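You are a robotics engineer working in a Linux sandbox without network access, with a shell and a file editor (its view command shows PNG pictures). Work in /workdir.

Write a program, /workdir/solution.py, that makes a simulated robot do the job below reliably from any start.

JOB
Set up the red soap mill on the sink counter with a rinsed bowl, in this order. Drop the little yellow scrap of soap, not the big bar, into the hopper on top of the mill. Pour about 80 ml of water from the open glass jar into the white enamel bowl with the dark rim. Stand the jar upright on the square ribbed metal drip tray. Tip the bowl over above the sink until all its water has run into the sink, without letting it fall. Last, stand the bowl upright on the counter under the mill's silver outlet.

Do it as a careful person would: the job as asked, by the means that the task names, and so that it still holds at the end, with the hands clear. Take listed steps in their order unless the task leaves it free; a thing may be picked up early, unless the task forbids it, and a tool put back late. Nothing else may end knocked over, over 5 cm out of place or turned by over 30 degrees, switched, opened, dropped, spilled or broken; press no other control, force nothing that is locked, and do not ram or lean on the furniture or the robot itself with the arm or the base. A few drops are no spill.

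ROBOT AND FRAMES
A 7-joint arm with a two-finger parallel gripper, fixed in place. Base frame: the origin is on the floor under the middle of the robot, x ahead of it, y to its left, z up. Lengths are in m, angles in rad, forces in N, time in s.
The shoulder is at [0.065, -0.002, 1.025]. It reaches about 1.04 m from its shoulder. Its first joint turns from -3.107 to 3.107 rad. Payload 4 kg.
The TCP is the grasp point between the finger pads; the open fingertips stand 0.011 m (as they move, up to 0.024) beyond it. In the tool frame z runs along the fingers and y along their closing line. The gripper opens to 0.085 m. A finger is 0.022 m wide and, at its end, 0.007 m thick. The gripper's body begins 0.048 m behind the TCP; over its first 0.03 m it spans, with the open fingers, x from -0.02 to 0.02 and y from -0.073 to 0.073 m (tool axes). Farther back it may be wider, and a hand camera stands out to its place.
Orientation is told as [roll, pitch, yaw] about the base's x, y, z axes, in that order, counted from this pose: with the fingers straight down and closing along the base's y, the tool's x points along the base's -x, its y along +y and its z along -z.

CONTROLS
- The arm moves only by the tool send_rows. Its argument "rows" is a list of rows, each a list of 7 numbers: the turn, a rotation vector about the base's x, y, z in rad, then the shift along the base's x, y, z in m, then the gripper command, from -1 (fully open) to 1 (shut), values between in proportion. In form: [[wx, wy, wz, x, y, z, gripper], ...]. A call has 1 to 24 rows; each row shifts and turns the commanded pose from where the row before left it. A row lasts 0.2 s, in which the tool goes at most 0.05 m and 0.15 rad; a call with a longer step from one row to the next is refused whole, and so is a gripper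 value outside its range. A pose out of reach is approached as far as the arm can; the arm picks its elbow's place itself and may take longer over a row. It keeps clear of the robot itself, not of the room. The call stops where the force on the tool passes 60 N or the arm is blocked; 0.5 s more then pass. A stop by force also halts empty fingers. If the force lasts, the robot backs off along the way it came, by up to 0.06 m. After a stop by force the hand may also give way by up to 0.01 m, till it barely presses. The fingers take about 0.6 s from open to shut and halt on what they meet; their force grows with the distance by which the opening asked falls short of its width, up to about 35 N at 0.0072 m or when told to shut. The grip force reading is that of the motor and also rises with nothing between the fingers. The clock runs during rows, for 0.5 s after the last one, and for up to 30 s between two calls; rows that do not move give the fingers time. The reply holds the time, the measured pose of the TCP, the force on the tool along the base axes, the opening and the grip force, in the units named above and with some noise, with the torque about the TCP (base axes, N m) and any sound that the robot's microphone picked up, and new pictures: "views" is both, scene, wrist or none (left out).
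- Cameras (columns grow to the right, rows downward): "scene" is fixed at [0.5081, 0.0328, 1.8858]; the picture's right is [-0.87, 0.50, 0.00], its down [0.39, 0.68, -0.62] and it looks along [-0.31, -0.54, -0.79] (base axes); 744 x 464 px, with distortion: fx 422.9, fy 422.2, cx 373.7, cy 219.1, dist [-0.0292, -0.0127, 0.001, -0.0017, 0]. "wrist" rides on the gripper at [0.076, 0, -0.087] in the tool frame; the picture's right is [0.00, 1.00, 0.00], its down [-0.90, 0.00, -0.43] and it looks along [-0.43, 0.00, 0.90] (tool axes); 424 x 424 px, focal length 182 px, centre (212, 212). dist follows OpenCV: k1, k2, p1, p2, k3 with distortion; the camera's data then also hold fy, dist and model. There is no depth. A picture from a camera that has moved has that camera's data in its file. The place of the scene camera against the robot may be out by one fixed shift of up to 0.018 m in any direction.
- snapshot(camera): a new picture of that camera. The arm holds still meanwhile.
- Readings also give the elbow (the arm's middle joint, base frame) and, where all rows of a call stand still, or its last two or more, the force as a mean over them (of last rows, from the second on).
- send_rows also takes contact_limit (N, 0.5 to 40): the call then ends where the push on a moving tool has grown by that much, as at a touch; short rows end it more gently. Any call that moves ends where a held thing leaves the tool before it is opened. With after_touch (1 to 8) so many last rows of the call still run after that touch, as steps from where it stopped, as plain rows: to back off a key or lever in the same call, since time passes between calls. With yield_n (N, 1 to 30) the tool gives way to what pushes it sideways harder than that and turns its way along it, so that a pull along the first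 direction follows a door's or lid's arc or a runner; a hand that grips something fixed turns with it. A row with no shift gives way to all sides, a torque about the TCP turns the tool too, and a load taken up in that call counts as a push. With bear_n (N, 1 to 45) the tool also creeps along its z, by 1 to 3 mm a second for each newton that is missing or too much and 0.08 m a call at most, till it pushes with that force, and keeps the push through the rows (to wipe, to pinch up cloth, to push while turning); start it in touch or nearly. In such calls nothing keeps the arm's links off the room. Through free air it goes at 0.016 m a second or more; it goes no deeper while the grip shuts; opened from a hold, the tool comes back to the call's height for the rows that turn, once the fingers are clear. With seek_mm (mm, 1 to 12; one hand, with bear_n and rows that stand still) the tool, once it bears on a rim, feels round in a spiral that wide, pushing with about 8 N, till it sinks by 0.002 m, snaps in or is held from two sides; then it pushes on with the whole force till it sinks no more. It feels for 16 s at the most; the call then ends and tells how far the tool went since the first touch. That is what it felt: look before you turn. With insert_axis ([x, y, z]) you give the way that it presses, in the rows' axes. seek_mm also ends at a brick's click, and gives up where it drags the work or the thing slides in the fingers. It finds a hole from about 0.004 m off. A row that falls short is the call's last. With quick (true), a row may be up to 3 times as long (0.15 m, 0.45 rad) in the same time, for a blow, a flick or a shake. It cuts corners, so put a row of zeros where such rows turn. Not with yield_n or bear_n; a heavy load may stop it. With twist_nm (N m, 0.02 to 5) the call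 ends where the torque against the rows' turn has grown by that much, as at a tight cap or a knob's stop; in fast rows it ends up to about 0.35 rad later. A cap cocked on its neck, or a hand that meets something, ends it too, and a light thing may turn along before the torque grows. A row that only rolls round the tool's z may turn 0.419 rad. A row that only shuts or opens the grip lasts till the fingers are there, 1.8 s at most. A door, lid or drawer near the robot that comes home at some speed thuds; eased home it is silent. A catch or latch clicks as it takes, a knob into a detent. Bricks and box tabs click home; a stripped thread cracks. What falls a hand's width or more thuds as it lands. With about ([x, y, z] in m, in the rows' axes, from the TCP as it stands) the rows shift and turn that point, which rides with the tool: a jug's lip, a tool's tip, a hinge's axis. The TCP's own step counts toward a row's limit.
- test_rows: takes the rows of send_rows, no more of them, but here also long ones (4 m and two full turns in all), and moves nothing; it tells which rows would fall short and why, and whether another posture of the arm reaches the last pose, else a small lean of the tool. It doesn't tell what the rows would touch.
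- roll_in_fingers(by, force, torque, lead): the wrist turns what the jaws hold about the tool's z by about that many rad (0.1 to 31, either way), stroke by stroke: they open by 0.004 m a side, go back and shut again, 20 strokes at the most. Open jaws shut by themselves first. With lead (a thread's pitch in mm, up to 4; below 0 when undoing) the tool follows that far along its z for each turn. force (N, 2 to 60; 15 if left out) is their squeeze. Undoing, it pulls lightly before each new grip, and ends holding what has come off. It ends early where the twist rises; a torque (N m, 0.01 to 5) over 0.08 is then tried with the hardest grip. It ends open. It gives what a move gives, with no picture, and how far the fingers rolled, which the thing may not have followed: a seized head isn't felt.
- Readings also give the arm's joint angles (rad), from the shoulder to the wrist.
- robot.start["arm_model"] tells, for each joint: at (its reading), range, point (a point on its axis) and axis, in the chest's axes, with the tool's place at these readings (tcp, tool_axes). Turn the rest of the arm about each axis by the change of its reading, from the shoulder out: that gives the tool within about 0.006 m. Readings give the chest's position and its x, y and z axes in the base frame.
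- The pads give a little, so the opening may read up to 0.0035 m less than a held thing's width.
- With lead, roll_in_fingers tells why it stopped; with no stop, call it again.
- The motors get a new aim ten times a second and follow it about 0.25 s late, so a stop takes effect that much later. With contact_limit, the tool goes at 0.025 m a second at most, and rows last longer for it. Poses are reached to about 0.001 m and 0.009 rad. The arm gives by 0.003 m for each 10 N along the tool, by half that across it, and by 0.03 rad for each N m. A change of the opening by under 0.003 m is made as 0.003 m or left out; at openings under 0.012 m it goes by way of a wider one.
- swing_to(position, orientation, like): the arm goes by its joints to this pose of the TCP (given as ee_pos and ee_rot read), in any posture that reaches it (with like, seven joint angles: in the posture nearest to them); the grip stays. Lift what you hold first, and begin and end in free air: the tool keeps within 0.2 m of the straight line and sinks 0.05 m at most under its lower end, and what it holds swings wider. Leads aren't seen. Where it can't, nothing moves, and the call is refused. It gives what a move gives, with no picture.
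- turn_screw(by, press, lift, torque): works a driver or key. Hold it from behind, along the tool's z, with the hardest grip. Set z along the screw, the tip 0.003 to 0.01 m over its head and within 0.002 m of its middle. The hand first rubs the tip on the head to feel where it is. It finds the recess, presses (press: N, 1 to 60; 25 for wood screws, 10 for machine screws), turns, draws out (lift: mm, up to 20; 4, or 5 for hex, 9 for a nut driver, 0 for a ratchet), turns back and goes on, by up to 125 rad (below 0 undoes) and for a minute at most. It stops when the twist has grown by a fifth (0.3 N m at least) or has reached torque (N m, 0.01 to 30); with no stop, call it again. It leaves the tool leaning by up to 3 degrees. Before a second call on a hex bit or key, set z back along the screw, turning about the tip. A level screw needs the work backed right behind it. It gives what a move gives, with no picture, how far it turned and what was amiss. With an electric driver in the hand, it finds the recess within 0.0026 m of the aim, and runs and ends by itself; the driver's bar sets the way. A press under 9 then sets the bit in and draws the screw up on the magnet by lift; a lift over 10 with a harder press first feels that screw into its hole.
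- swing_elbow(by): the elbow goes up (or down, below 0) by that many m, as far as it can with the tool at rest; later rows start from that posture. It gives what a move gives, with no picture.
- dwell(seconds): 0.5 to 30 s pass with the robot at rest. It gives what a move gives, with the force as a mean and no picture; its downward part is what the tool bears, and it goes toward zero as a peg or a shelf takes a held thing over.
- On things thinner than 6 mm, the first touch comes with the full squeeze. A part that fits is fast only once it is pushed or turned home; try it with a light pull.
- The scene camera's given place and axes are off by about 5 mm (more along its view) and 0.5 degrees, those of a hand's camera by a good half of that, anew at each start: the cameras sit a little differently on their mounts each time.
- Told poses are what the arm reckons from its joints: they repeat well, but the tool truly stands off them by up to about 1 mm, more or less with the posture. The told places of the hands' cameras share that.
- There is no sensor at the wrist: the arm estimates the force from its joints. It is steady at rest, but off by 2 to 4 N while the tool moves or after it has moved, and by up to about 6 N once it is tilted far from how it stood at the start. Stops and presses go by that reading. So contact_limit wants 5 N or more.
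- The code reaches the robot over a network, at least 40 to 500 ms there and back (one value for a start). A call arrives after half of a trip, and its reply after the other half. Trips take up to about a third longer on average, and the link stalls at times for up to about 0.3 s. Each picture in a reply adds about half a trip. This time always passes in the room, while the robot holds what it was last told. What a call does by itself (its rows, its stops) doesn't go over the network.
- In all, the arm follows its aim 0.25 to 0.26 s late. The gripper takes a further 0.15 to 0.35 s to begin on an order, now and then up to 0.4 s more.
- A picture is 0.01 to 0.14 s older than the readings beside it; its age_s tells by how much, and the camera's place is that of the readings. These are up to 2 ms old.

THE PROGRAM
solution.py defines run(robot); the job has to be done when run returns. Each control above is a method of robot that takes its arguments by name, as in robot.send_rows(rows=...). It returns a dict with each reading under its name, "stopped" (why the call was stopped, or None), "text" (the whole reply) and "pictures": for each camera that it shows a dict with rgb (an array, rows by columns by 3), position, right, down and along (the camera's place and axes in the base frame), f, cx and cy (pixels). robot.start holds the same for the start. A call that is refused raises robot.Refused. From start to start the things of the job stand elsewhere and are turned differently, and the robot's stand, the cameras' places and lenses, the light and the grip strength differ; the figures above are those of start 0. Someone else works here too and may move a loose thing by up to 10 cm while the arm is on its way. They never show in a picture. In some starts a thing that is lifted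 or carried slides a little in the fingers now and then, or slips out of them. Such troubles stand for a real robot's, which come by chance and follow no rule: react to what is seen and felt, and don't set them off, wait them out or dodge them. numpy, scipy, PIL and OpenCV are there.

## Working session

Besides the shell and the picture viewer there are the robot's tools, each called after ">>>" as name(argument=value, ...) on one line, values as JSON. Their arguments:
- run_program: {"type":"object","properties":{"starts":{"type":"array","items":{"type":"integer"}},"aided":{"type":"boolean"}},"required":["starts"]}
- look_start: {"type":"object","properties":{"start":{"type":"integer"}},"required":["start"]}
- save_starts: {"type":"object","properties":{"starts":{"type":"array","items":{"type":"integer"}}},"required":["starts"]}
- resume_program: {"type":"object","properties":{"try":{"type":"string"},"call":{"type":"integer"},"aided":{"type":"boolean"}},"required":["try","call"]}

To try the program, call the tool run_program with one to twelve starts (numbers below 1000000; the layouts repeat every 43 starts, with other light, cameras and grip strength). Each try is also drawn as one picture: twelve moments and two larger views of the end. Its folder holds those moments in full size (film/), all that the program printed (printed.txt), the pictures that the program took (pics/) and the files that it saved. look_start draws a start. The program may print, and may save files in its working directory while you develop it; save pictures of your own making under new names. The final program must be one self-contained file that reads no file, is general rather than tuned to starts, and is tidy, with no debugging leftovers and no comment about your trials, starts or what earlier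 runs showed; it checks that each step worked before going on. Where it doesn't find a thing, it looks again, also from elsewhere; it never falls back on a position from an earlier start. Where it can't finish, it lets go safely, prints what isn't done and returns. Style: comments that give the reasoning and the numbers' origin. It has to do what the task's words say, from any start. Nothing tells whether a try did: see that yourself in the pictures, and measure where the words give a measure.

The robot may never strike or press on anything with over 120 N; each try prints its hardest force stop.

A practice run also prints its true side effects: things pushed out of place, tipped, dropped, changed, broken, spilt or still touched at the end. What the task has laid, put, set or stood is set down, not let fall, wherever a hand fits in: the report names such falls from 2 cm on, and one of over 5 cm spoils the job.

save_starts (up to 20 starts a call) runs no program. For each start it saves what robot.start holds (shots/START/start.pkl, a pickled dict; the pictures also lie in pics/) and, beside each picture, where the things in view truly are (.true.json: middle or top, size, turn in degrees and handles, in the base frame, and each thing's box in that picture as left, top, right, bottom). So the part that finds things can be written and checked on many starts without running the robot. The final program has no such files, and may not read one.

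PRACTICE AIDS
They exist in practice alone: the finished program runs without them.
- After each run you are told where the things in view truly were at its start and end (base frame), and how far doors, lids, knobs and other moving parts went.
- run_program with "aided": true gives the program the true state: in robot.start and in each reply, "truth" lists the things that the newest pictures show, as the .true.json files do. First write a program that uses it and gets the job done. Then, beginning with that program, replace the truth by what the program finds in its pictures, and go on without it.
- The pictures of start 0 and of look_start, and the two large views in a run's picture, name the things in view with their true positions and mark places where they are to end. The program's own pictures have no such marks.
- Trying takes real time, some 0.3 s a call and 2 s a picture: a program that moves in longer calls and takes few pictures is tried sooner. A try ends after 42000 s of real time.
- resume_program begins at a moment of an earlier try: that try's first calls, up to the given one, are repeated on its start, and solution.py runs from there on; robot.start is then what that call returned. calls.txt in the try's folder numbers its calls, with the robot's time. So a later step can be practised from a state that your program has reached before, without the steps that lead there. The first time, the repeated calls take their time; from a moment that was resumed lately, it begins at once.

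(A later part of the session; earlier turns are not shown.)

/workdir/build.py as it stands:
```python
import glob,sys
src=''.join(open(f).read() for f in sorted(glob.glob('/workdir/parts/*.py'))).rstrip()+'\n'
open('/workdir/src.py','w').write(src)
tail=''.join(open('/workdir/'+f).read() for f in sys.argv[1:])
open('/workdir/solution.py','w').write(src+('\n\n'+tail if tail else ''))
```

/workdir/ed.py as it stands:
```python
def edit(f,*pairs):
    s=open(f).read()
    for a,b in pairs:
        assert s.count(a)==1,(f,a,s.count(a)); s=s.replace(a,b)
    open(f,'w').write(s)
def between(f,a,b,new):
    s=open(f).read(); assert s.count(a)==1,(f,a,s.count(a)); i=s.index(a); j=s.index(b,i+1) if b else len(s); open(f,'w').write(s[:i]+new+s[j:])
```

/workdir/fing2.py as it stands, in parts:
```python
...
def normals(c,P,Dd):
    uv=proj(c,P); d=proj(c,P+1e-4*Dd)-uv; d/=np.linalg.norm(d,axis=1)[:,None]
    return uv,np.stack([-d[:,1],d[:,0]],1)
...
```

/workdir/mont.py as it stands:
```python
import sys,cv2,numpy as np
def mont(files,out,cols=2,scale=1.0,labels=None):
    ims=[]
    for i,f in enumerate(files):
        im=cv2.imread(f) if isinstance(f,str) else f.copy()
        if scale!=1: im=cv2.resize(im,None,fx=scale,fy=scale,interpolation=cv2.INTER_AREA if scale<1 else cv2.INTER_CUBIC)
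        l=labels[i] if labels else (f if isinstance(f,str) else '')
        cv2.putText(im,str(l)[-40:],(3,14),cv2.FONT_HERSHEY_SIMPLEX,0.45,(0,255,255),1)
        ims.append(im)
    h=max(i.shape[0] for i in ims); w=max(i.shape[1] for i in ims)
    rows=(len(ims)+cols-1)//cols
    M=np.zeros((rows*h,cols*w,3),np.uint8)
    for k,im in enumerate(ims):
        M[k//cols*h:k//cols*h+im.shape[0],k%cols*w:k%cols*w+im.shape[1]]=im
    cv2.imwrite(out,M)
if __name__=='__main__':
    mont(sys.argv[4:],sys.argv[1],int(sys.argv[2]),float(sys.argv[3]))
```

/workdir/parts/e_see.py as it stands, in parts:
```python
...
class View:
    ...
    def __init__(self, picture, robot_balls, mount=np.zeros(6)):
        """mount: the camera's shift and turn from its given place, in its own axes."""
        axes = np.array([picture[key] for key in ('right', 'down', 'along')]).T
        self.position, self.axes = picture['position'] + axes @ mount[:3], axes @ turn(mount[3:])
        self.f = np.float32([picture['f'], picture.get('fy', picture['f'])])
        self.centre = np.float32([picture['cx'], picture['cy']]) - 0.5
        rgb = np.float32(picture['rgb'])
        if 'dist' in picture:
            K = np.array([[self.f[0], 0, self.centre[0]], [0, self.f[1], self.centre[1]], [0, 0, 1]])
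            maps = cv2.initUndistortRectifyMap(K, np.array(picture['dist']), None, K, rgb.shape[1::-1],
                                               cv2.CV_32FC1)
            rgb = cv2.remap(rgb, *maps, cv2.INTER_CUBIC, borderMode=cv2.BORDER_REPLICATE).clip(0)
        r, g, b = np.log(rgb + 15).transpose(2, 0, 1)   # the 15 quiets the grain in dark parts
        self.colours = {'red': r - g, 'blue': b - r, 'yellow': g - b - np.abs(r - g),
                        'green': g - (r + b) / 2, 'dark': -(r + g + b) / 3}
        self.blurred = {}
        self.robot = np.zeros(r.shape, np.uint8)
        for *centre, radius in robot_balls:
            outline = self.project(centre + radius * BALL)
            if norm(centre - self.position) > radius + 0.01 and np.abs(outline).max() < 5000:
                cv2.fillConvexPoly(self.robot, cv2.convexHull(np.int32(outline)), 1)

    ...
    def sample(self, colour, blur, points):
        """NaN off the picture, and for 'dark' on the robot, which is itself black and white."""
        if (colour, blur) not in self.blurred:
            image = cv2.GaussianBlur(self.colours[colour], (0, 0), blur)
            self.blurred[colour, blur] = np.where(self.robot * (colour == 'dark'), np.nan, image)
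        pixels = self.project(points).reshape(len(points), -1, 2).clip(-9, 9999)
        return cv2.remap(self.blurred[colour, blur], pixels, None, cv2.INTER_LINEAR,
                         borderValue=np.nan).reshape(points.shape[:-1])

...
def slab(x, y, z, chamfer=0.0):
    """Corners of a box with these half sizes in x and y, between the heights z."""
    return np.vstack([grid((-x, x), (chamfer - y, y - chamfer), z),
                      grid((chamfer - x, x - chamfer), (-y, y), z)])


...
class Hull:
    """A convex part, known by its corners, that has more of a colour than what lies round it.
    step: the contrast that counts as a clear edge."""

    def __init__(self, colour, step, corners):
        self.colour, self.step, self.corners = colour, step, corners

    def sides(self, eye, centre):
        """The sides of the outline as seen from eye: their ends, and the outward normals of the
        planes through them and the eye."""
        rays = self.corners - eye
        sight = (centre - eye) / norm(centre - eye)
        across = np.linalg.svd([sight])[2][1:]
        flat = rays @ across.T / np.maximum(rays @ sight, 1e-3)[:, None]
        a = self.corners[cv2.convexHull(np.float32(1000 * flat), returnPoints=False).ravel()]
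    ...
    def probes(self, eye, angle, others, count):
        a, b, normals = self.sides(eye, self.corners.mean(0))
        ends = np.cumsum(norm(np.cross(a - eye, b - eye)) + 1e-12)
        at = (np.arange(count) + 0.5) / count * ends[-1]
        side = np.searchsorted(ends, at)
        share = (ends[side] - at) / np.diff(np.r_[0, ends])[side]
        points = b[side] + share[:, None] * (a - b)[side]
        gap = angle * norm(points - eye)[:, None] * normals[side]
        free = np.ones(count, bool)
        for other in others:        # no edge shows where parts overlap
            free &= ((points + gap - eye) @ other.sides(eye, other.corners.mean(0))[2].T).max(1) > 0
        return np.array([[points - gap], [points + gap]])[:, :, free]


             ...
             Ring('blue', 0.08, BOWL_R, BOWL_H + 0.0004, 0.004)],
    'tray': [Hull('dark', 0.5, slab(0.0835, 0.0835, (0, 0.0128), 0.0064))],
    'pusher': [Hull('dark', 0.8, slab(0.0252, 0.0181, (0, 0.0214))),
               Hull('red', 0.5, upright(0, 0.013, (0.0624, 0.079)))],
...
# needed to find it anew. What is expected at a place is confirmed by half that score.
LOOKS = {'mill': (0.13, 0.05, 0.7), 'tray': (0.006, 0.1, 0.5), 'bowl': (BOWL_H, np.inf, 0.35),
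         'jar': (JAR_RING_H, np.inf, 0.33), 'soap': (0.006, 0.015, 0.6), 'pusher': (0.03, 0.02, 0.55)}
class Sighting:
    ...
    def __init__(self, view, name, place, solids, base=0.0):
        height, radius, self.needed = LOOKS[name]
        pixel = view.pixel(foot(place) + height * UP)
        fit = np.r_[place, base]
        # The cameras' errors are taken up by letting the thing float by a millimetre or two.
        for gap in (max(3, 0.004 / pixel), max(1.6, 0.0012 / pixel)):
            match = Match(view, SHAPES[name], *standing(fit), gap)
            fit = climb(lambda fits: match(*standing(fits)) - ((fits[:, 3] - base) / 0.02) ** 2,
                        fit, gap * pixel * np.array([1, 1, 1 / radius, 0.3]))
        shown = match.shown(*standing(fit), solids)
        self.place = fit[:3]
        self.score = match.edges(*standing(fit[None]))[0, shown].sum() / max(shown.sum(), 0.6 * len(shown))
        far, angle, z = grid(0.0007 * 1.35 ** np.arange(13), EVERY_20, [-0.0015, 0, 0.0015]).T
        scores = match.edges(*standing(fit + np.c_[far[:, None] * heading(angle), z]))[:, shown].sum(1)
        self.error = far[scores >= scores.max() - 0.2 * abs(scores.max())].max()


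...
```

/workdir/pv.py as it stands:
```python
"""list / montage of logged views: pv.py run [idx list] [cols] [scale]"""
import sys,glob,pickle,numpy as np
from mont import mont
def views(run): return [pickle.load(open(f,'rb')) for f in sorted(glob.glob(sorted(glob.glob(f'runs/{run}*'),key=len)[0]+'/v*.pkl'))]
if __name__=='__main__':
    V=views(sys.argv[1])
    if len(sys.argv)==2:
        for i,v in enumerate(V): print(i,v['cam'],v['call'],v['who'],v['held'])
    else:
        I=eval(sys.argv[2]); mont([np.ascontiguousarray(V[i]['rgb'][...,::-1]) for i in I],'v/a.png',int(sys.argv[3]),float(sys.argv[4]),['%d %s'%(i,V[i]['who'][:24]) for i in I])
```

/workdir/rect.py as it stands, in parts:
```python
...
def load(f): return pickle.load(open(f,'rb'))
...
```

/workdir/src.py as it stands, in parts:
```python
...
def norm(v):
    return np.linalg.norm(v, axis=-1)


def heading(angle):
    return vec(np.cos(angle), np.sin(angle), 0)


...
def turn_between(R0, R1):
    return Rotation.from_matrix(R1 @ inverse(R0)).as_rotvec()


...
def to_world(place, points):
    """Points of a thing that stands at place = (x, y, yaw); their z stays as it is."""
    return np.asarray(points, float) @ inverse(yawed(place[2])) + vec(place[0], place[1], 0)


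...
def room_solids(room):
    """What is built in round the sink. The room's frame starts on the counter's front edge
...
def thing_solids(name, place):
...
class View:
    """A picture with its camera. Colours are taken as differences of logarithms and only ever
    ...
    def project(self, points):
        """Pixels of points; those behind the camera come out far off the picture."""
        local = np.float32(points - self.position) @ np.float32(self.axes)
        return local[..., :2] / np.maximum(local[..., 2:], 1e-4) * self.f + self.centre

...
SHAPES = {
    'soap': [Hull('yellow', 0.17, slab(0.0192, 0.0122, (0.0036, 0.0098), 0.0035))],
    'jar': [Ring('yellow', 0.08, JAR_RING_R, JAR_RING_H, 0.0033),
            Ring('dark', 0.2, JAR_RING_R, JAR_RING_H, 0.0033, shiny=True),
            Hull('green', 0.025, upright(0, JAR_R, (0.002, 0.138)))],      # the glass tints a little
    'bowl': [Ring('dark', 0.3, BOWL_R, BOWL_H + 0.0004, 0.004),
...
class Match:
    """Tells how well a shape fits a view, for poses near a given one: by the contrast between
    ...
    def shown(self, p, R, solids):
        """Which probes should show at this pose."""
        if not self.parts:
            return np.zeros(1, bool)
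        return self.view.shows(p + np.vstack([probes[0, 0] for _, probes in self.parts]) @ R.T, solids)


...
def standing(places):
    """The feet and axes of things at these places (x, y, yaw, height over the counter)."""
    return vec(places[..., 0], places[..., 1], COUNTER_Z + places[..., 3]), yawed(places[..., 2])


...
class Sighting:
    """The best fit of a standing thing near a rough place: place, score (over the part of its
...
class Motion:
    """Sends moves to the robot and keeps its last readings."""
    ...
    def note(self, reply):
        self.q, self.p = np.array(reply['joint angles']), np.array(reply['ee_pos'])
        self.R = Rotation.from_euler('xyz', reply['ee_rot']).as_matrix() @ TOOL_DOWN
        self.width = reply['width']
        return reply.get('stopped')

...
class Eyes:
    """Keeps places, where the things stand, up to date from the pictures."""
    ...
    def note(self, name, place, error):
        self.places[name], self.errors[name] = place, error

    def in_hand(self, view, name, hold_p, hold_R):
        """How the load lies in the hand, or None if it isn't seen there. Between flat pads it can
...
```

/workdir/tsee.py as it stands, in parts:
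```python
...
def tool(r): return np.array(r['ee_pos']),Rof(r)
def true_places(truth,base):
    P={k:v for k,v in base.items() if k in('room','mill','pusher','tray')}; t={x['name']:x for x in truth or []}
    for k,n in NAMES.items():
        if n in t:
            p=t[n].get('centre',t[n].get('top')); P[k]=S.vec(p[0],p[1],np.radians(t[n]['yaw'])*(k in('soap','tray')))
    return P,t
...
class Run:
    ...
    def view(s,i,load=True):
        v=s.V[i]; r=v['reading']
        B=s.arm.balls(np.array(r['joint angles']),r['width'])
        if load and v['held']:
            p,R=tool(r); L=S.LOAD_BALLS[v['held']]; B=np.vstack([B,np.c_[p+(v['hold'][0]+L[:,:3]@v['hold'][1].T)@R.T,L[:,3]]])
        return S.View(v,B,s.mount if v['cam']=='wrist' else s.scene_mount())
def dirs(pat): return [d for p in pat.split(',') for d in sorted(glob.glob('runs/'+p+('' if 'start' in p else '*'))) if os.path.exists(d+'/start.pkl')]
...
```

```bash
cd /workdir && export OMP_NUM_THREADS=1 OPENBLAS_NUM_THREADS=1 && python3 - <<'E'
from ed import *
edit('parts/e_see.py',
('''    step: the contrast that counts as a clear edge."""

    def __init__(self, colour, step, corners):
        self.colour, self.step, self.corners = colour, step, corners
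''','''    step: the contrast that counts as a clear edge; depth: how far inside the colour is taken."""

    def __init__(self, colour, step, corners, depth=0.0):
        self.colour, self.step, self.corners, self.depth = colour, step, corners, depth
'''),
("return np.array([[points - gap], [points + gap]])[:, :, free]","return np.array([[points - gap - self.depth * normals[side]], [points + gap]])[:, :, free]"),
("""    'tray': [Hull('dark', 0.5, slab(0.0835, 0.0835, (0, 0.0128), 0.0064))],
""","""    'tray': [Hull('dark', 0.5, slab(0.0835, 0.0835, (0, 0.0128), 0.0064), depth)
             for depth in (0, 0.02)],                                      # its rim may shine
"""))
E
python3 build.py && time python3 treplay.py 009,010,011
```

```text
009_start0 10s bowl 3.0 jar 1.4 tray 4.9 pusher 3.0 soap 3.3 mill 0.7 syaw 0.2 | soap s0.72 2.3mm 0.2d jar s0.51 2.3mm 0.6d bowl s0.69 2.9mm 2.2d | 
010_start1 20s bowl 1.2 jar 1.4 pusher 1.3 soap 2.5 mill 0.5 syaw 0.3 tray 2.7 | soap s0.82 2.2mm 0.6d jar s0.40 9.9mm 6.9d bowl s0.68 1.1mm 1.7d | 2 tray missing; 4 tray missing; 6 tray missing; 6 soap missing; 7 soap NOT IN HAND 0.47; 8 tray missing; 10 tray missing; 12 tray missing; 15 tray missing
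010_start12 17s bowl 1.2 jar 1.0 pusher 0.2 soap 1.9 mill 1.0 tray 2.3 syaw 0.1 | soap s0.83 1.0mm 0.4d jar s0.49 2.0mm 0.5d bowl s0.70 1.3mm 2.7d | 2 tray missing
010_start3 18s jar 2.2 pusher 0.9 soap 2.4 mill 0.6 bowl 1.4 syaw 0.4 tray 2.8 | soap s0.79 1.6mm 0.4d jar s0.44 1.4mm 0.8d bowl s0.64 1.6mm 1.7d | 2 bowl missing; 2 tray missing; 4 tray missing; 6 tray missing; 6 soap moved 82 err 2; 7 soap NOT IN HAND 0.02; 8 tray missing
010_start38 25s bowl 3.0 jar 1.6 pusher 2.2 soap 0.9 mill 0.9 syaw 0.6 tray 1.8 | jar s0.36 1.7mm 0.8d soap s0.77 1.4mm 0.8d bowl s0.55 2.0mm 2.4d | 2 tray missing; 4 tray missing; 6 tray missing; 9 tray missing; 11 tray missing; 13 tray missing; 15 tray missing; 18 tray missing; 21 tray missing; 23 tray missing; 26 tray missing; 36 tray missing
011_start10 18s bowl 1.5 jar 1.6 pusher 2.5 soap 2.8 mill 2.0 syaw 0.6 tray 4.6 | soap s0.73 0.8mm 0.7d jar s0.45 2.4mm 0.8d bowl s0.64 2.0mm 1.5d | 2 tray missing; 4 tray missing; 6 tray missing; 7 tray missing; 8 tray missing; 11 tray missing; 32 tray moved 5 err 2
011_start11 17s bowl 1.6 jar 1.0 pusher 1.2 soap 1.3 mill 0.5 syaw 0.0 tray 3.3 | soap s0.64 1.9mm 0.8d jar s0.42 1.6mm 1.1d bowl s0.59 2.3mm 1.4d | 2 tray missing; 4 tray missing; 6 tray missing; 7 tray missing; 8 tray missing; 11 tray missing
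011_start13 13s bowl 2.4 jar 1.0 tray 4.8 pusher 2.9 soap 1.2 mill 2.6 syaw 0.6 | soap s0.77 1.9mm 1.3d jar s0.43 2.0mm 1.4d bowl s0.65 2.5mm 1.6d | 7 soap moved 52 err 1
011_start14 16s bowl 4.5 jar 2.2 pusher 2.8 soap 5.3 mill 1.3 syaw 0.3 tray 5.3 | soap s0.78 1.7mm 0.9d jar s0.38 1.4mm 0.7d bowl s0.66 1.8mm 1.7d | 2 tray missing; 4 tray missing; 6 tray missing; 7 tray missing; 8 tray missing; 11 tray missing; 21 tray moved 7 err 1; 34 bowl moved 5 err 1
011_start2 15s bowl 2.3 jar 1.2 pusher 2.8 soap 2.8 mill 1.4 tray 37.6 syaw 0.6 | soap s0.72 1.4mm 0.5d jar s0.37 3.3mm 0.9d bowl s0.62 1.5mm 1.6d | 2 tray missing; 37 tray moved 30 err 29; 38 tray moved 9 err 38; 41 tray moved 24 err 14; 47 tray moved 15 err 2
011_start23 16s bowl 2.4 jar 1.5 pusher 2.3 soap 2.7 mill 0.5 tray 6.6 syaw 1.0 | soap s0.77 1.3mm 0.3d jar s0.39 1.4mm 1.0d bowl s0.68 2.3mm 1.7d | 2 tray missing; 7 soap missing; 37 tray moved 5 err 3
011_start4 12s bowl 1.0 jar 0.6 tray 1.6 pusher 2.0 soap 2.0 mill 0.7 syaw 0.1 | soap s0.80 1.4mm 0.4d jar s0.44 1.4mm 0.6d bowl s0.66 1.8mm 2.5d | 
011_start6 15s bowl 3.8 jar 3.2 pusher 1.5 soap 1.8 mill 0.4 tray 1.2 syaw 0.5 | soap s0.72 2.0mm 0.4d jar s0.46 1.8mm 1.4d bowl s0.78 1.6mm 0.7d | 2 tray missing; 19 jar NOT IN HAND 0.25; 20 jar NOT IN HAND 0.28
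011_start7 19s bowl 1.3 jar 1.3 pusher 1.6 soap 1.5 mill 0.9 syaw 0.1 tray 1.9 | soap s0.79 1.8mm 0.6d jar s0.44 1.6mm 0.8d bowl s0.66 2.0mm 2.0d | 2 tray missing; 4 tray missing; 6 tray missing; 7 tray missing; 8 tray missing
011_start8 12s bowl 1.9 jar 2.3 tray 2.9 pusher 2.3 soap 1.6 mill 1.0 syaw 0.2 | soap s0.85 1.1mm 1.0d jar s0.53 0.9mm 0.6d bowl s0.65 1.9mm 2.3d | 
real	2m35.501s
user	4m53.622s
sys	0m5.142s
```

```bash
cd /workdir && export OMP_NUM_THREADS=1 OPENBLAS_NUM_THREADS=1 && cat > ttray.py <<'E'
from tsee import *
import sys
from multiprocessing import Pool
T=S.slab(0.0835,0.0835,(0,0.0128),0.0064)
VAR={'a':[S.Hull('dark',0.5,T)],'b':[S.Hull('dark',0.2,T)],
 'c':[S.Hull('shade',0.3,T)],'d':[S.Hull('shade2',0.3,T)],'e':[S.Hull('shade',0.15,T)],'f':[S.Hull('shade2',0.15,T)],'g':[S.Hull('shade3',0.25,T)]}
_s=S.View.sample
def sample(self,colour,blur,points):
    if colour.startswith('shade') and (colour,blur) not in self.blurred:
        d=self.colours['dark']; k={'shade':9,'shade2':15,'shade3':21}[colour]
        im=cv2.GaussianBlur(cv2.morphologyEx(d,cv2.MORPH_CLOSE,cv2.getStructuringElement(cv2.MORPH_ELLIPSE,(k,k))),(0,0),blur)
        self.blurred[colour,blur]=np.where(self.robot,np.nan,im)
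    return _s(self,colour,blur,points)
S.View.sample=sample
def one(d):
    R=Run(d); P={}; out=[]
    for j in range(3,-1,-1): P.update(true_places(R.V[j]['truth'],R.base)[0])
    for i,v in enumerate(R.V):
        P.update(true_places(v['truth'],R.base)[0])
        if 'check_hold' in v['who']: continue
        w=R.view(i); p,A=S.standing(np.r_[P['tray'],0])
        solids=[s for o,pl in P.items() if o not in('tray',v['held']) for s in (S.room_solids(pl) if o=='room' else S.thing_solids(o,pl)) if s.name not in('counter','drawers')]
        if (w.position-p)[2]<0.34*S.norm(w.position-p): continue
        sh=S.Match(w,VAR['a'],p,A,2).shown(p,A,solids).mean()
        if sh<0.55: continue
        row=[]
        for k,shape in VAR.items():
            S.SHAPES['tray']=shape
            c=[S.Sighting(w,'tray',P['tray']+S.to_world([0,0,P['tray'][2]],o),solids) for o in ([0,0,0],[0.014,0,0],[-0.014,0,0],[0,0.014,0],[0,-0.014,0])]
            b=max(c,key=lambda s:s.score); row.append((b.score,S.norm(b.place[:2]-P['tray'][:2])*1000,b.error*1000))
        out.append((d,i,v['cam'],sh,row))
        if len(out)>=9: break
    return out
if __name__=='__main__':
    with Pool(2) as p: O=sum(p.map(one,dirs('009,010,011')),[])
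    pickle.dump(O,open('ttray.pkl','wb'))
    for cam in('wrist','scene'):
        A=np.array([o[4] for o in O if o[2]==cam]); print(cam,len(A))
        for j,k in enumerate(VAR): print(k,'score',np.percentile(A[:,j,0],[0,10,50]).round(2),'off',np.percentile(A[:,j,1],[50,90,100]).round(1),'n>6:',(A[:,j,1]>6).sum(),'n>6&err<9:',((A[:,j,1]>6)&(A[:,j,2]<9)).sum(),'err',np.percentile(A[:,j,2],[50,90,100]).round(1))
E
time python3 ttray.py
```

```text
wrist 52
a score [0.52 0.6  0.74] off [ 2.4  7.3 18.7] n>6: 6 n>6&err<9: 2 err [ 7.7 18.5 19. ]
b score [0.63 0.82 0.94] off [ 2.2  4.7 15.6] n>6: 4 n>6&err<9: 1 err [10.4 19.  25.7]
c score [0.55 0.75 0.92] off [1.9 4.6 9.7] n>6: 3 n>6&err<9: 1 err [ 7.7 14.1 19. ]
d score [0.46 0.72 0.9 ] off [2.  4.5 7.5] n>6: 4 n>6&err<9: 2 err [ 7.7 14.1 25.7]
e score [0.61 0.85 0.98] off [ 1.8  6.3 12.4] n>6: 6 n>6&err<9: 0 err [10.4 18.5 25.7]
f score [0.54 0.83 0.97] off [2.  6.2 9.2] n>6: 7 n>6&err<9: 0 err [10.4 14.1 25.7]
g score [0.45 0.68 0.91] off [2.  6.1 9.7] n>6: 6 n>6&err<9: 2 err [ 7.7 14.1 25.7]
scene 78
a score [0.5  0.59 0.75] off [ 1.4  3.2 17.1] n>6: 1 n>6&err<9: 0 err [ 7.7 14.1 19. ]
b score [0.76 0.84 0.96] off [ 2.   4.7 16.6] n>6: 3 n>6&err<9: 0 err [10.4 14.1 19. ]
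c score [0.67 0.78 0.92] off [1.9 3.1 4.7] n>6: 0 n>6&err<9: 0 err [ 7.7 10.4 19. ]
d score [0.64 0.77 0.9 ] off [2.  3.  4.9] n>6: 0 n>6&err<9: 0 err [ 7.7 11.5 19. ]
e score [0.82 0.91 0.98] off [ 2.2  4.6 15. ] n>6: 2 n>6&err<9: 0 err [10.4 14.1 19. ]
f score [0.81 0.9  0.97] off [ 2.3  4.9 15. ] n>6: 4 n>6&err<9: 0 err [10.4 14.1 19. ]
g score [0.66 0.77 0.9 ] off [2.3 3.6 6.6] n>6: 1 n>6&err<9: 0 err [10.4 14.1 19. ]
real	0m58.184s
user	1m50.156s
sys	0m1.001s
```

```bash
cd /workdir && export OMP_NUM_THREADS=1 OPENBLAS_NUM_THREADS=1 && python3 - <<'E'
from ed import *
edit('parts/e_see.py',
('''    step: the contrast that counts as a clear edge; depth: how far inside the colour is taken."""

    def __init__(self, colour, step, corners, depth=0.0):
        self.colour, self.step, self.corners, self.depth = colour, step, corners, depth
''','''    step: the contrast that counts as a clear edge."""

    def __init__(self, colour, step, corners):
        self.colour, self.step, self.corners = colour, step, corners
'''),
("return np.array([[points - gap - self.depth * normals[side]], [points + gap]])[:, :, free]","return np.array([[points - gap], [points + gap]])[:, :, free]"),
("""    'tray': [Hull('dark', 0.5, slab(0.0835, 0.0835, (0, 0.0128), 0.0064), depth)
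             for depth in (0, 0.02)],                                      # its rim may shine
""","""    'tray': [Hull('matt', 0.3, slab(0.0835, 0.0835, (0, 0.0128), 0.0064))],
"""),
("""        self.blurred = {}
""","""        # Dark, with thin glints filled in: the tray's rim and ribs shine.
        self.colours['matt'] = cv2.morphologyEx(self.colours['dark'], cv2.MORPH_CLOSE,
                                                cv2.getStructuringElement(cv2.MORPH_ELLIPSE, (9, 9)))
        self.blurred = {}
"""),
('''NaN off the picture, and for 'dark' on the robot, which is itself black and white.''','''NaN off the picture, and for shades of grey on the robot, which is itself black and white.'''),
("self.robot * (colour == 'dark')","self.robot * (colour in ('dark', 'matt'))"),
("""        self.error = far[scores >= scores.max() - 0.2 * abs(scores.max())].max()
""","""        slack = 0.1 if name == 'tray' else 0.2      # the tray's long plain edges score more evenly
        self.error = far[scores >= scores.max() - slack * abs(scores.max())].max()
"""),
("'tray': (0.006, 0.1, 0.5)","'tray': (0.006, 0.1, 0.62)"))
E
python3 build.py && time python3 treplay.py 009,010,011
```

```text
009_start0 9s bowl 3.2 jar 1.4 tray 6.2 pusher 3.0 soap 3.3 mill 0.7 syaw 0.2 | soap s0.72 2.3mm 0.2d jar s0.51 2.3mm 0.6d bowl s0.69 2.9mm 2.2d | 
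010_start1 10s bowl 1.2 jar 1.4 tray 3.4 pusher 1.3 soap 2.5 mill 0.5 syaw 0.3 | soap s0.82 2.2mm 0.6d jar s0.40 9.9mm 6.9d bowl s0.68 1.1mm 1.7d | 6 soap missing; 7 soap NOT IN HAND 0.47
010_start12 13s bowl 1.2 jar 1.0 tray 2.3 pusher 0.2 soap 1.9 mill 1.0 syaw 0.2 | soap s0.83 1.0mm 0.4d jar s0.49 2.0mm 0.5d bowl s0.70 1.3mm 2.7d | 
010_start3 12s jar 2.2 tray 3.2 pusher 1.0 soap 2.4 mill 0.6 bowl 1.6 syaw 0.4 | soap s0.79 1.6mm 0.4d jar s0.44 1.4mm 0.8d bowl s0.64 1.6mm 1.7d | 2 bowl missing; 6 soap moved 82 err 2; 7 soap NOT IN HAND 0.02
010_start38 12s bowl 3.0 jar 1.6 tray 1.4 pusher 2.2 soap 0.8 mill 0.9 syaw 0.4 | jar s0.36 1.7mm 0.8d soap s0.77 1.4mm 0.8d bowl s0.55 2.0mm 2.4d | 
011_start10 12s bowl 1.5 jar 1.6 tray 1.7 pusher 2.5 soap 2.8 mill 2.0 syaw 0.6 | soap s0.73 0.8mm 0.7d jar s0.45 2.4mm 0.8d bowl s0.64 2.0mm 1.5d | 
011_start11 10s bowl 1.6 jar 1.0 tray 2.4 pusher 1.2 soap 1.3 mill 0.5 syaw 0.1 | soap s0.64 1.9mm 0.8d jar s0.42 1.6mm 1.1d bowl s0.59 2.3mm 1.4d | 
011_start13 11s bowl 2.3 jar 1.0 tray 2.2 pusher 2.9 soap 1.2 mill 2.6 syaw 0.6 | soap s0.77 1.9mm 1.3d jar s0.43 2.0mm 1.4d bowl s0.65 2.5mm 1.6d | 7 soap moved 52 err 1
011_start14 10s bowl 4.3 jar 2.2 tray 3.8 pusher 2.8 soap 5.3 mill 1.3 syaw 0.3 | soap s0.78 1.7mm 0.9d jar s0.38 1.4mm 0.7d bowl s0.66 1.8mm 1.7d | 
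011_start2 11s bowl 2.3 jar 1.0 tray 6.1 pusher 3.5 soap 2.8 mill 1.4 syaw 0.6 | soap s0.72 1.4mm 0.5d jar s0.37 3.3mm 0.9d bowl s0.62 1.5mm 1.6d | 
011_start23 13s bowl 2.4 jar 1.5 tray 2.2 pusher 2.3 soap 2.7 mill 0.5 syaw 1.0 | soap s0.77 1.3mm 0.3d jar s0.39 1.4mm 1.0d bowl s0.68 2.3mm 1.7d | 7 soap missing
011_start4 10s bowl 1.0 jar 0.6 tray 2.2 pusher 2.0 soap 2.0 mill 0.7 syaw 0.1 | soap s0.80 1.4mm 0.4d jar s0.44 1.4mm 0.6d bowl s0.66 1.8mm 2.5d | 
011_start6 13s bowl 3.7 jar 3.2 tray 2.8 pusher 1.6 soap 1.8 mill 0.4 syaw 0.5 | soap s0.72 2.0mm 0.4d jar s0.46 1.8mm 1.4d bowl s0.78 1.6mm 0.7d | 19 jar NOT IN HAND 0.25; 20 jar NOT IN HAND 0.28
011_start7 14s bowl 1.3 jar 1.3 tray 1.9 pusher 1.6 soap 1.4 mill 0.9 syaw 0.1 | soap s0.79 1.8mm 0.6d jar s0.44 1.6mm 0.8d bowl s0.66 2.0mm 2.0d | 
011_start8 11s bowl 1.9 jar 2.0 tray 1.7 pusher 2.3 soap 1.6 mill 1.0 syaw 0.2 | soap s0.85 1.1mm 1.0d jar s0.53 0.9mm 0.6d bowl s0.65 1.9mm 2.3d | 
real	2m0.008s
user	3m40.942s
sys	0m5.400s
```

```bash
cd /workdir && export OMP_NUM_THREADS=1 OPENBLAS_NUM_THREADS=1 && cat jcrop.py; grep -h tilts runs/011*/printed.txt runs/010*/printed.txt; python3 pv.py 011_start8 | sed -n 12,45p; cat > tmp.py <<'E'
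from tsee import *
ims=[];L=[]
for d in dirs('011,010_start1'):
    V=[pickle.load(open(f,'rb')) for f in sorted(glob.glob(d+'/v*.pkl'))]
    I=[i for i,v in enumerate(V) if v['held']=='jar' and 'check_hold' in v['who'] and v['who'].startswith('pour>carry')][-1:]+[i for i,v in enumerate(V) if v['held']=='jar' and 'tilt>check_hold' in v['who']][-1:]
    for i in I:
        ims.append(np.ascontiguousarray(V[i]['rgb'][70:350,130:294,::-1])); L.append('%s/%d'%(d[14:],i))
mont(ims,'v/a.png',8,1.5,L)
E
python3 tmp.py
```

```text
from tsee import *
import sys
RS=runs(sys.argv[1]); ims=[];L=[]
for R in RS:
    for i,v in enumerate(R.V):
        if v['held']=='jar': continue
        P,t=true_places(v['truth'],R.base)
        if 'jar' not in P: continue
        p,A=S.standing(P['jar']); w=R.view(i)
        if S.Match(w,S.SHAPES['jar'],p,A,2).shown(p,A,[])<0.5: continue
        if v['cam']=='scene' and i>3: continue
        uv=w.project(p+np.vstack([S.circle(0.036,0,12),S.circle(0.036,0.175,12)])); c=(uv.min(0)+uv.max(0))/2; h=min((uv.max(0)-uv.min(0)).max()/2+4,150)
        M=np.array([[100/h,0,100-c[0]*100/h],[0,100/h,100-c[1]*100/h]]); ims.append(cv2.warpAffine(np.ascontiguousarray(v['rgb'][...,::-1]),M,(200,200),flags=cv2.INTER_CUBIC)); L.append('%d/%d %s'%(R.n,i,v['cam'][0]))
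print(len(ims)); mont(ims[:54],'v/a.png',9,1,L)
  tilts [81.7999 84.8114 84.8114 87.5601] grip 18.0 [-0.0951 -0.      0.0309]
  tilts [81.9977 85.689  85.689  87.4003] grip 18.0 [-0.0951 -0.      0.0309]
  tilts [83.9525 86.4885 86.4885 87.7493] grip 10.0 [-0.0985 -0.      0.0174]
  tilts [79.9755 82.1607 82.1607 84.5563] grip 18.0 [-0.0856 -0.      0.0278]
  tilts [82.9412 85.8116 85.8116 88.5909] grip 18.0 [-0.0951 -0.      0.0309]
  tilts [84.0418 86.1942 86.1942 89.0067] grip 18.0 [-0.0951 -0.      0.0309]
  tilts [80.7066 83.1079 83.1079 85.7488] grip 18.0 [-0.0951 -0.      0.0309]
  tilts [82.1726 85.0183 85.0183 87.975 ] grip 10.0 [-0.0985 -0.      0.0174]
  tilts [79.2446 81.8584 81.8584 82.8606] grip 26.0 [-0.1034 -0.      0.0504]
  tilts [79.8856 83.5919 83.5919 85.3075] grip 18.0 [-0.0856 -0.      0.0278]
11 wrist 27 drop_soap>look>look>shoot soap
12 scene 28 drop_soap>look>look>shoot soap
13 wrist 32 drop_soap>soap_in_hopper>shoot None
14 wrist 40 pour>take>pick>look>look>shoot None
15 scene 41 pour>take>pick>look>look>shoot None
16 wrist 43 pour>take>pick>approach>look>look>shoot None
17 wrist 45 pour>take>pick>approach>look>look>shoot None
18 wrist 47 pour>take>pick>approach>look>look>shoot None
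19 wrist 51 pour>take>pick>check_hold>in_hand>shoot jar
20 wrist 56 pour>carry>check_hold>in_hand>shoot jar
21 wrist 57 pour>carry>look>look>shoot jar
22 scene 58 pour>carry>look>look>shoot jar
23 wrist 60 pour>_pour_out>look>look>shoot jar
24 scene 61 pour>_pour_out>look>look>shoot jar
25 wrist 67 pour>_pour_out>tilt>check_hold>in_hand>shoot jar
26 wrist 72 pour>_pour_out>tilt>check_hold>in_hand>shoot jar
27 wrist 77 pour>_pour_out>tilt>check_hold>in_hand>shoot jar
28 wrist 82 pour>_pour_out>tilt>check_hold>in_hand>shoot jar
29 wrist 86 stand_jar>set_down>carry>check_hold>in_hand>shoot jar
30 wrist 87 stand_jar>set_down>carry>look>look>shoot jar
31 scene 88 stand_jar>set_down>carry>look>look>shoot jar
32 wrist 93 stand_jar>set_down>look>look>shoot None
33 scene 94 stand_jar>set_down>look>look>shoot None
34 wrist 100 tip_bowl>take>pick>look>look>shoot None
35 scene 101 tip_bowl>take>pick>look>look>shoot None
36 wrist 103 tip_bowl>take>pick>approach>look>look>shoot None
37 wrist 105 tip_bowl>take>pick>approach>look>look>shoot None
38 wrist 107 tip_bowl>take>pick>approach>look>look>shoot None
39 wrist 111 tip_bowl>take>pick>check_hold>in_hand>shoot bowl
40 wrist 115 tip_bowl>carry>check_hold>in_hand>shoot bowl
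41 wrist 116 tip_bowl>carry>look>look>shoot bowl
42 scene 117 tip_bowl>carry>look>look>shoot bowl
43 wrist 123 tip_bowl>tilt>check_hold>in_hand>shoot bowl
44 wrist 127 stand_bowl>set_down>carry>check_hold>in_hand>shoot bowl
```

View /workdir/v/a.png

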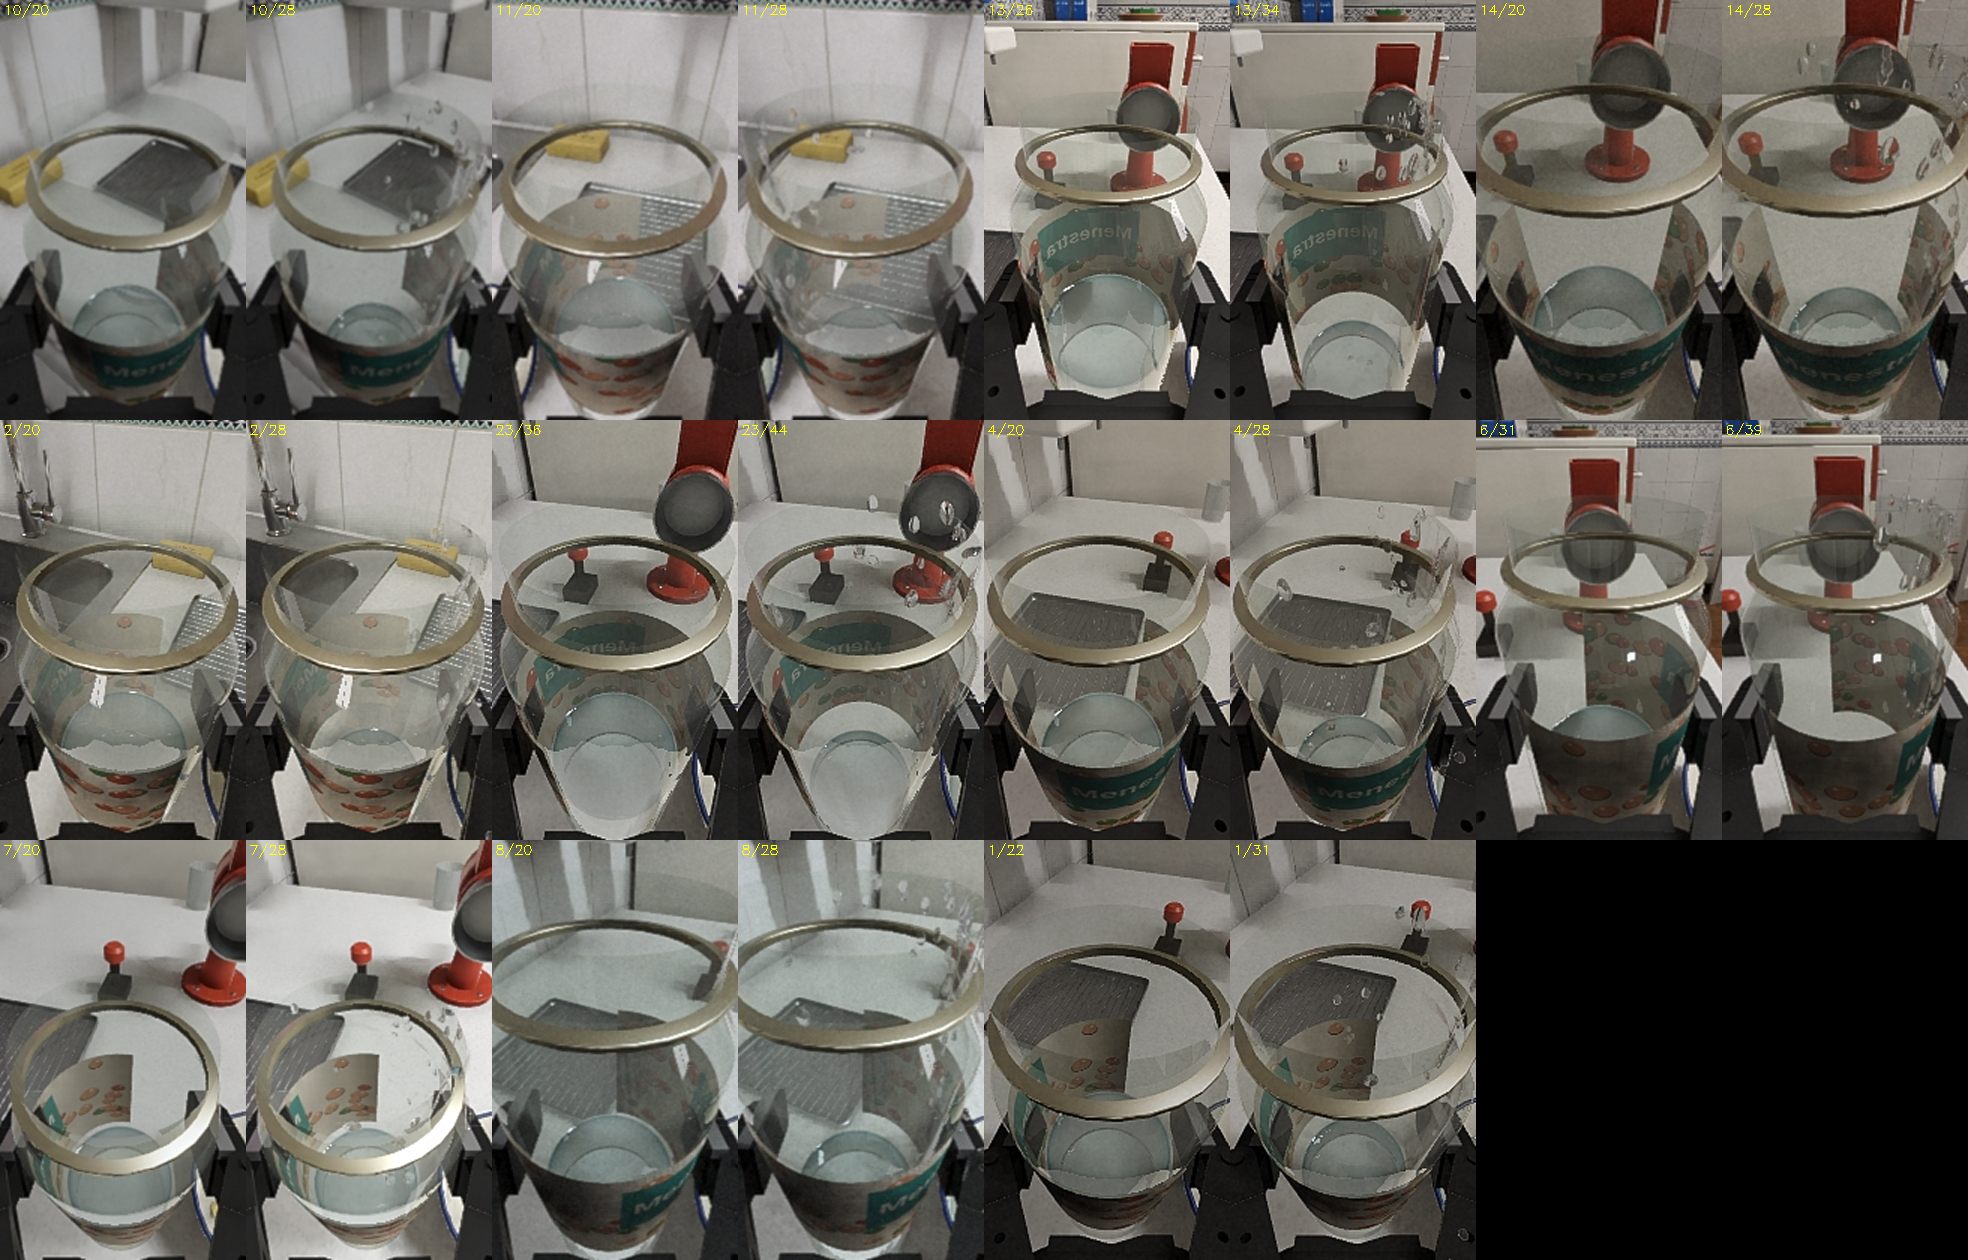

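```bash
cd /workdir && export OMP_NUM_THREADS=1 OPENBLAS_NUM_THREADS=1 && python3 -c "import matplotlib; print(matplotlib.__version__)"; cat > twat0.py <<'E'
from tsee import *
from multiprocessing import Pool
class Rb: pass
def one(d):
    R=Run(d); r=Rb(); r.start=R.st; m=S.Motion(r); e=S.Eyes(r,m); e.mounts['wrist']=R.mount; out=[]
    I=[i for i,v in enumerate(R.V) if v['held']=='jar' and 'check_hold' in v['who'] and v['who'].startswith('pour>carry')][-1:]+[i for i,v in enumerate(R.V) if v['held']=='jar' and 'tilt>check_hold' in v['who']]
    for i in I:
        v=R.V[i]; m.note(v['reading']); w=e.view('wrist',v); h=e.in_hand(w,'jar',*v['hold']); t=true_places(v['truth'],{})[1].get('glass jar')
        out.append(dict(d=d,i=i,pic={k:v[k] for k in('rgb','position','right','down','along','f','cx','cy')},mount=R.mount,reading=v['reading'],hold=h,hold0=v['hold'],truth=t,score=e.last))
    return out
if __name__=='__main__':
    with Pool(2) as p: O=p.map(one,dirs('009,010,011'))
    pickle.dump(O,open('wat.pkl','wb'))
    for o in O:
        print(o[0]['d'],' '.join('%s %.1f'%(((x['hold'][0]+x['hold'][1][:,2]*0.16-x['hold0'][0]-x['hold0'][1][:,2]*0.16)*1000).round(1),np.degrees(S.turn_between(x['hold0'][1],x['hold'][1])[1])) if x['hold'] else 'None' for x in o))
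E
python3 twat0.py
```

```text
runs/009_start0 [ 0.  -0.  -0.6] 0.4 [ 0.5 -0.1 -1.8] 0.0 [ 0.3 -0.1  0.3] -0.2 [-0.2  0.1 -0.4] 0.3 [ 0.3  0.2 -0.7] 0.1
runs/010_start1 [0.6 0.1 1.3] -0.6 [-1.3 -0.4  2.3] 6.6 [0.9 0.  1.4] -0.7 [-1.2 -0.   2.4] 6.4 [0.9 0.2 1.4] -0.9 [-1.3  0.6  1.2] 6.8
runs/010_start12 [-1.   0.5 -0.8] -0.4 [-1.   0.4 -0.4] 0.1 [-0.9  0.5 -0.8] -0.2 [-0.9  0.4 -0.8] -0.1 [-0.8  0.8 -0.7] -0.4 [-0.7  0.7 -0.8] -0.1
runs/010_start3 [-1.5  0.4 -3.1] 0.1 [ 0.6  0.1 -0.4] -0.2 [ 0.5 -0.   0.5] -0.3 [ 0.7  0.  -0.1] -0.0 [0.3 0.2 0.2] 0.0 [ 0.6  0.2 -0.6] -0.1
runs/010_start38 [-1.6 -0.9  0.9] -0.6 [-1.2 -0.4  1.1] -0.3 [-0.9 -0.4  0.9] -0.6 [-1.2 -0.5  0.7] -0.5 [-1.4 -0.4  0.6] -0.6 [-1.  -0.5  0.4] -0.6
runs/011_start10 [-0.8 -0.1  0.7] -0.6 [-1.1  0.1 -0. ] -0.3 [-0.7  0.2  0.1] -0.5 [-1.1  0.1  0.1] -0.5 [-1.5  0.   0.1] -0.1
runs/011_start11 [ 0.2 -0.3 -0.8] 0.3 [ 0.1 -0.6 -0.5] 0.2 [ 0.2 -0.2 -0.7] 0.1 [ 0.1 -0.4 -0.5] 0.2 [-0.1 -0.2 -0.6] 0.4
runs/011_start13 [1.  0.1 0.6] -0.8 [1.3 0.2 1.3] -1.2 [1.4 0.1 1.2] -1.5 [1.6 0.4 0.3] -0.7 [1.5 0.1 0.9] -1.2
runs/011_start14 [-0.2 -0.5  0.7] -0.2 [-0.1 -0.3  0.7] -0.6 [ 0.  -0.1 -0.8] 0.5 [ 0.4 -0.2 -0. ] -0.2 [ 0.1 -0.1  0.2] -0.2
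runs/011_start2 [-0.8  0.5 -0.8] -0.6 [-1.2  0.1 -1.2] -0.1 [-1.   0.1 -1.6] -0.9 [-1.1  0.3 -1.7] -0.6 [-0.9  0.3 -1.4] -0.6
runs/011_start23 [ 0.1  1.1 -0.1] -0.1 [0.2 0.2 0.6] 0.3 [ 0.4  1.2 -0. ] 0.0 [0.4 1.2 0.1] 0.1 [0.2 1.3 0.1] 0.1
runs/011_start4 [1.1 0.2 1.6] -0.1 [1.4 0.1 0. ] -0.1 [0.8 0.1 0.6] 0.1 [1.3 0.1 0.8] -0.0 [ 0.7 -0.1  0.7] -0.0
runs/011_start6 [0.7 0.1 0.3] -0.9 [ 0.6  0.4 -0.2] -1.3 [0.9 0.2 0.7] -0.6 [-0.2  0.1  0.6] -1.0 [0.7 0.4 0.4] -1.0
runs/011_start7 [-0.9 -0.2  0.7] -0.6 [-0.6 -0.2  0.8] -0.6 [-0.2 -0.1  0.9] -0.7 [-0.4 -0.2  0.5] -0.7 [-1.  -0.6  1. ] -0.7
runs/011_start8 [-0.3  0.2 -0.4] 0.4 [-0.1 -0.  -0.4] 0.3 [-0.1 -0.1  0. ] 0.6 [0.4 0.1 0.2] 0.2 [0.2 0.  0. ] 0.5Traceback (most recent call last):
  File "<string>", line 1, in <module>
    import matplotlib; print(matplotlib.__version__)
    ^^^^^^^^^^^^^^^^^
ModuleNotFoundError: No module named 'matplotlib'
```

```bash
cd /workdir && export OMP_NUM_THREADS=1 OPENBLAS_NUM_THREADS=1 && cat > twat1.py <<'E'
from tsee import *
import sys
O=pickle.load(open('wat.pkl','rb')); ims=[];L=[]
hs=np.arange(0.1,0.0,-0.0005); an=np.radians(np.linspace(-80,80,60))
for o in [O[k] for k in eval(sys.argv[1])]:
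    for x in o[:5]:
        w=S.View(x['pic'],[],x['mount']); p,R=tool(x['reading']); hp,hR=o[0]['hold']; P,A=p+R@hp,R@hR
        pts=P+(0.027*S.heading(-an)[None]+hs[:,None,None]*S.UP)@A.T
        uv=w.project(pts); im=cv2.remap(np.ascontiguousarray(x['pic']['rgb'][...,::-1]),uv,None,cv2.INTER_CUBIC)
        b=w.sample('blue',0.7,pts); b=np.uint8(np.clip((b-np.nanmedian(b))*600+128,0,255))
        im=np.hstack([np.uint8(np.clip(im*(170/np.percentile(im,80)),0,255)),np.dstack([b]*3)]); im=cv2.resize(im,None,fx=1.6,fy=1.5)
        for h in range(10,100,10): cv2.line(im,(92,int((100-h)*3)),(100,int((100-h)*3)),(0,0,255))
        ims.append(im); L.append('%s/%d'%(x['d'][14:],x['i']))
mont(ims,'v/a.png',10,1,L)
E
python3 twat1.py "[5,6,7,8,9,10,11,14]"
```

```text
(no output)
```

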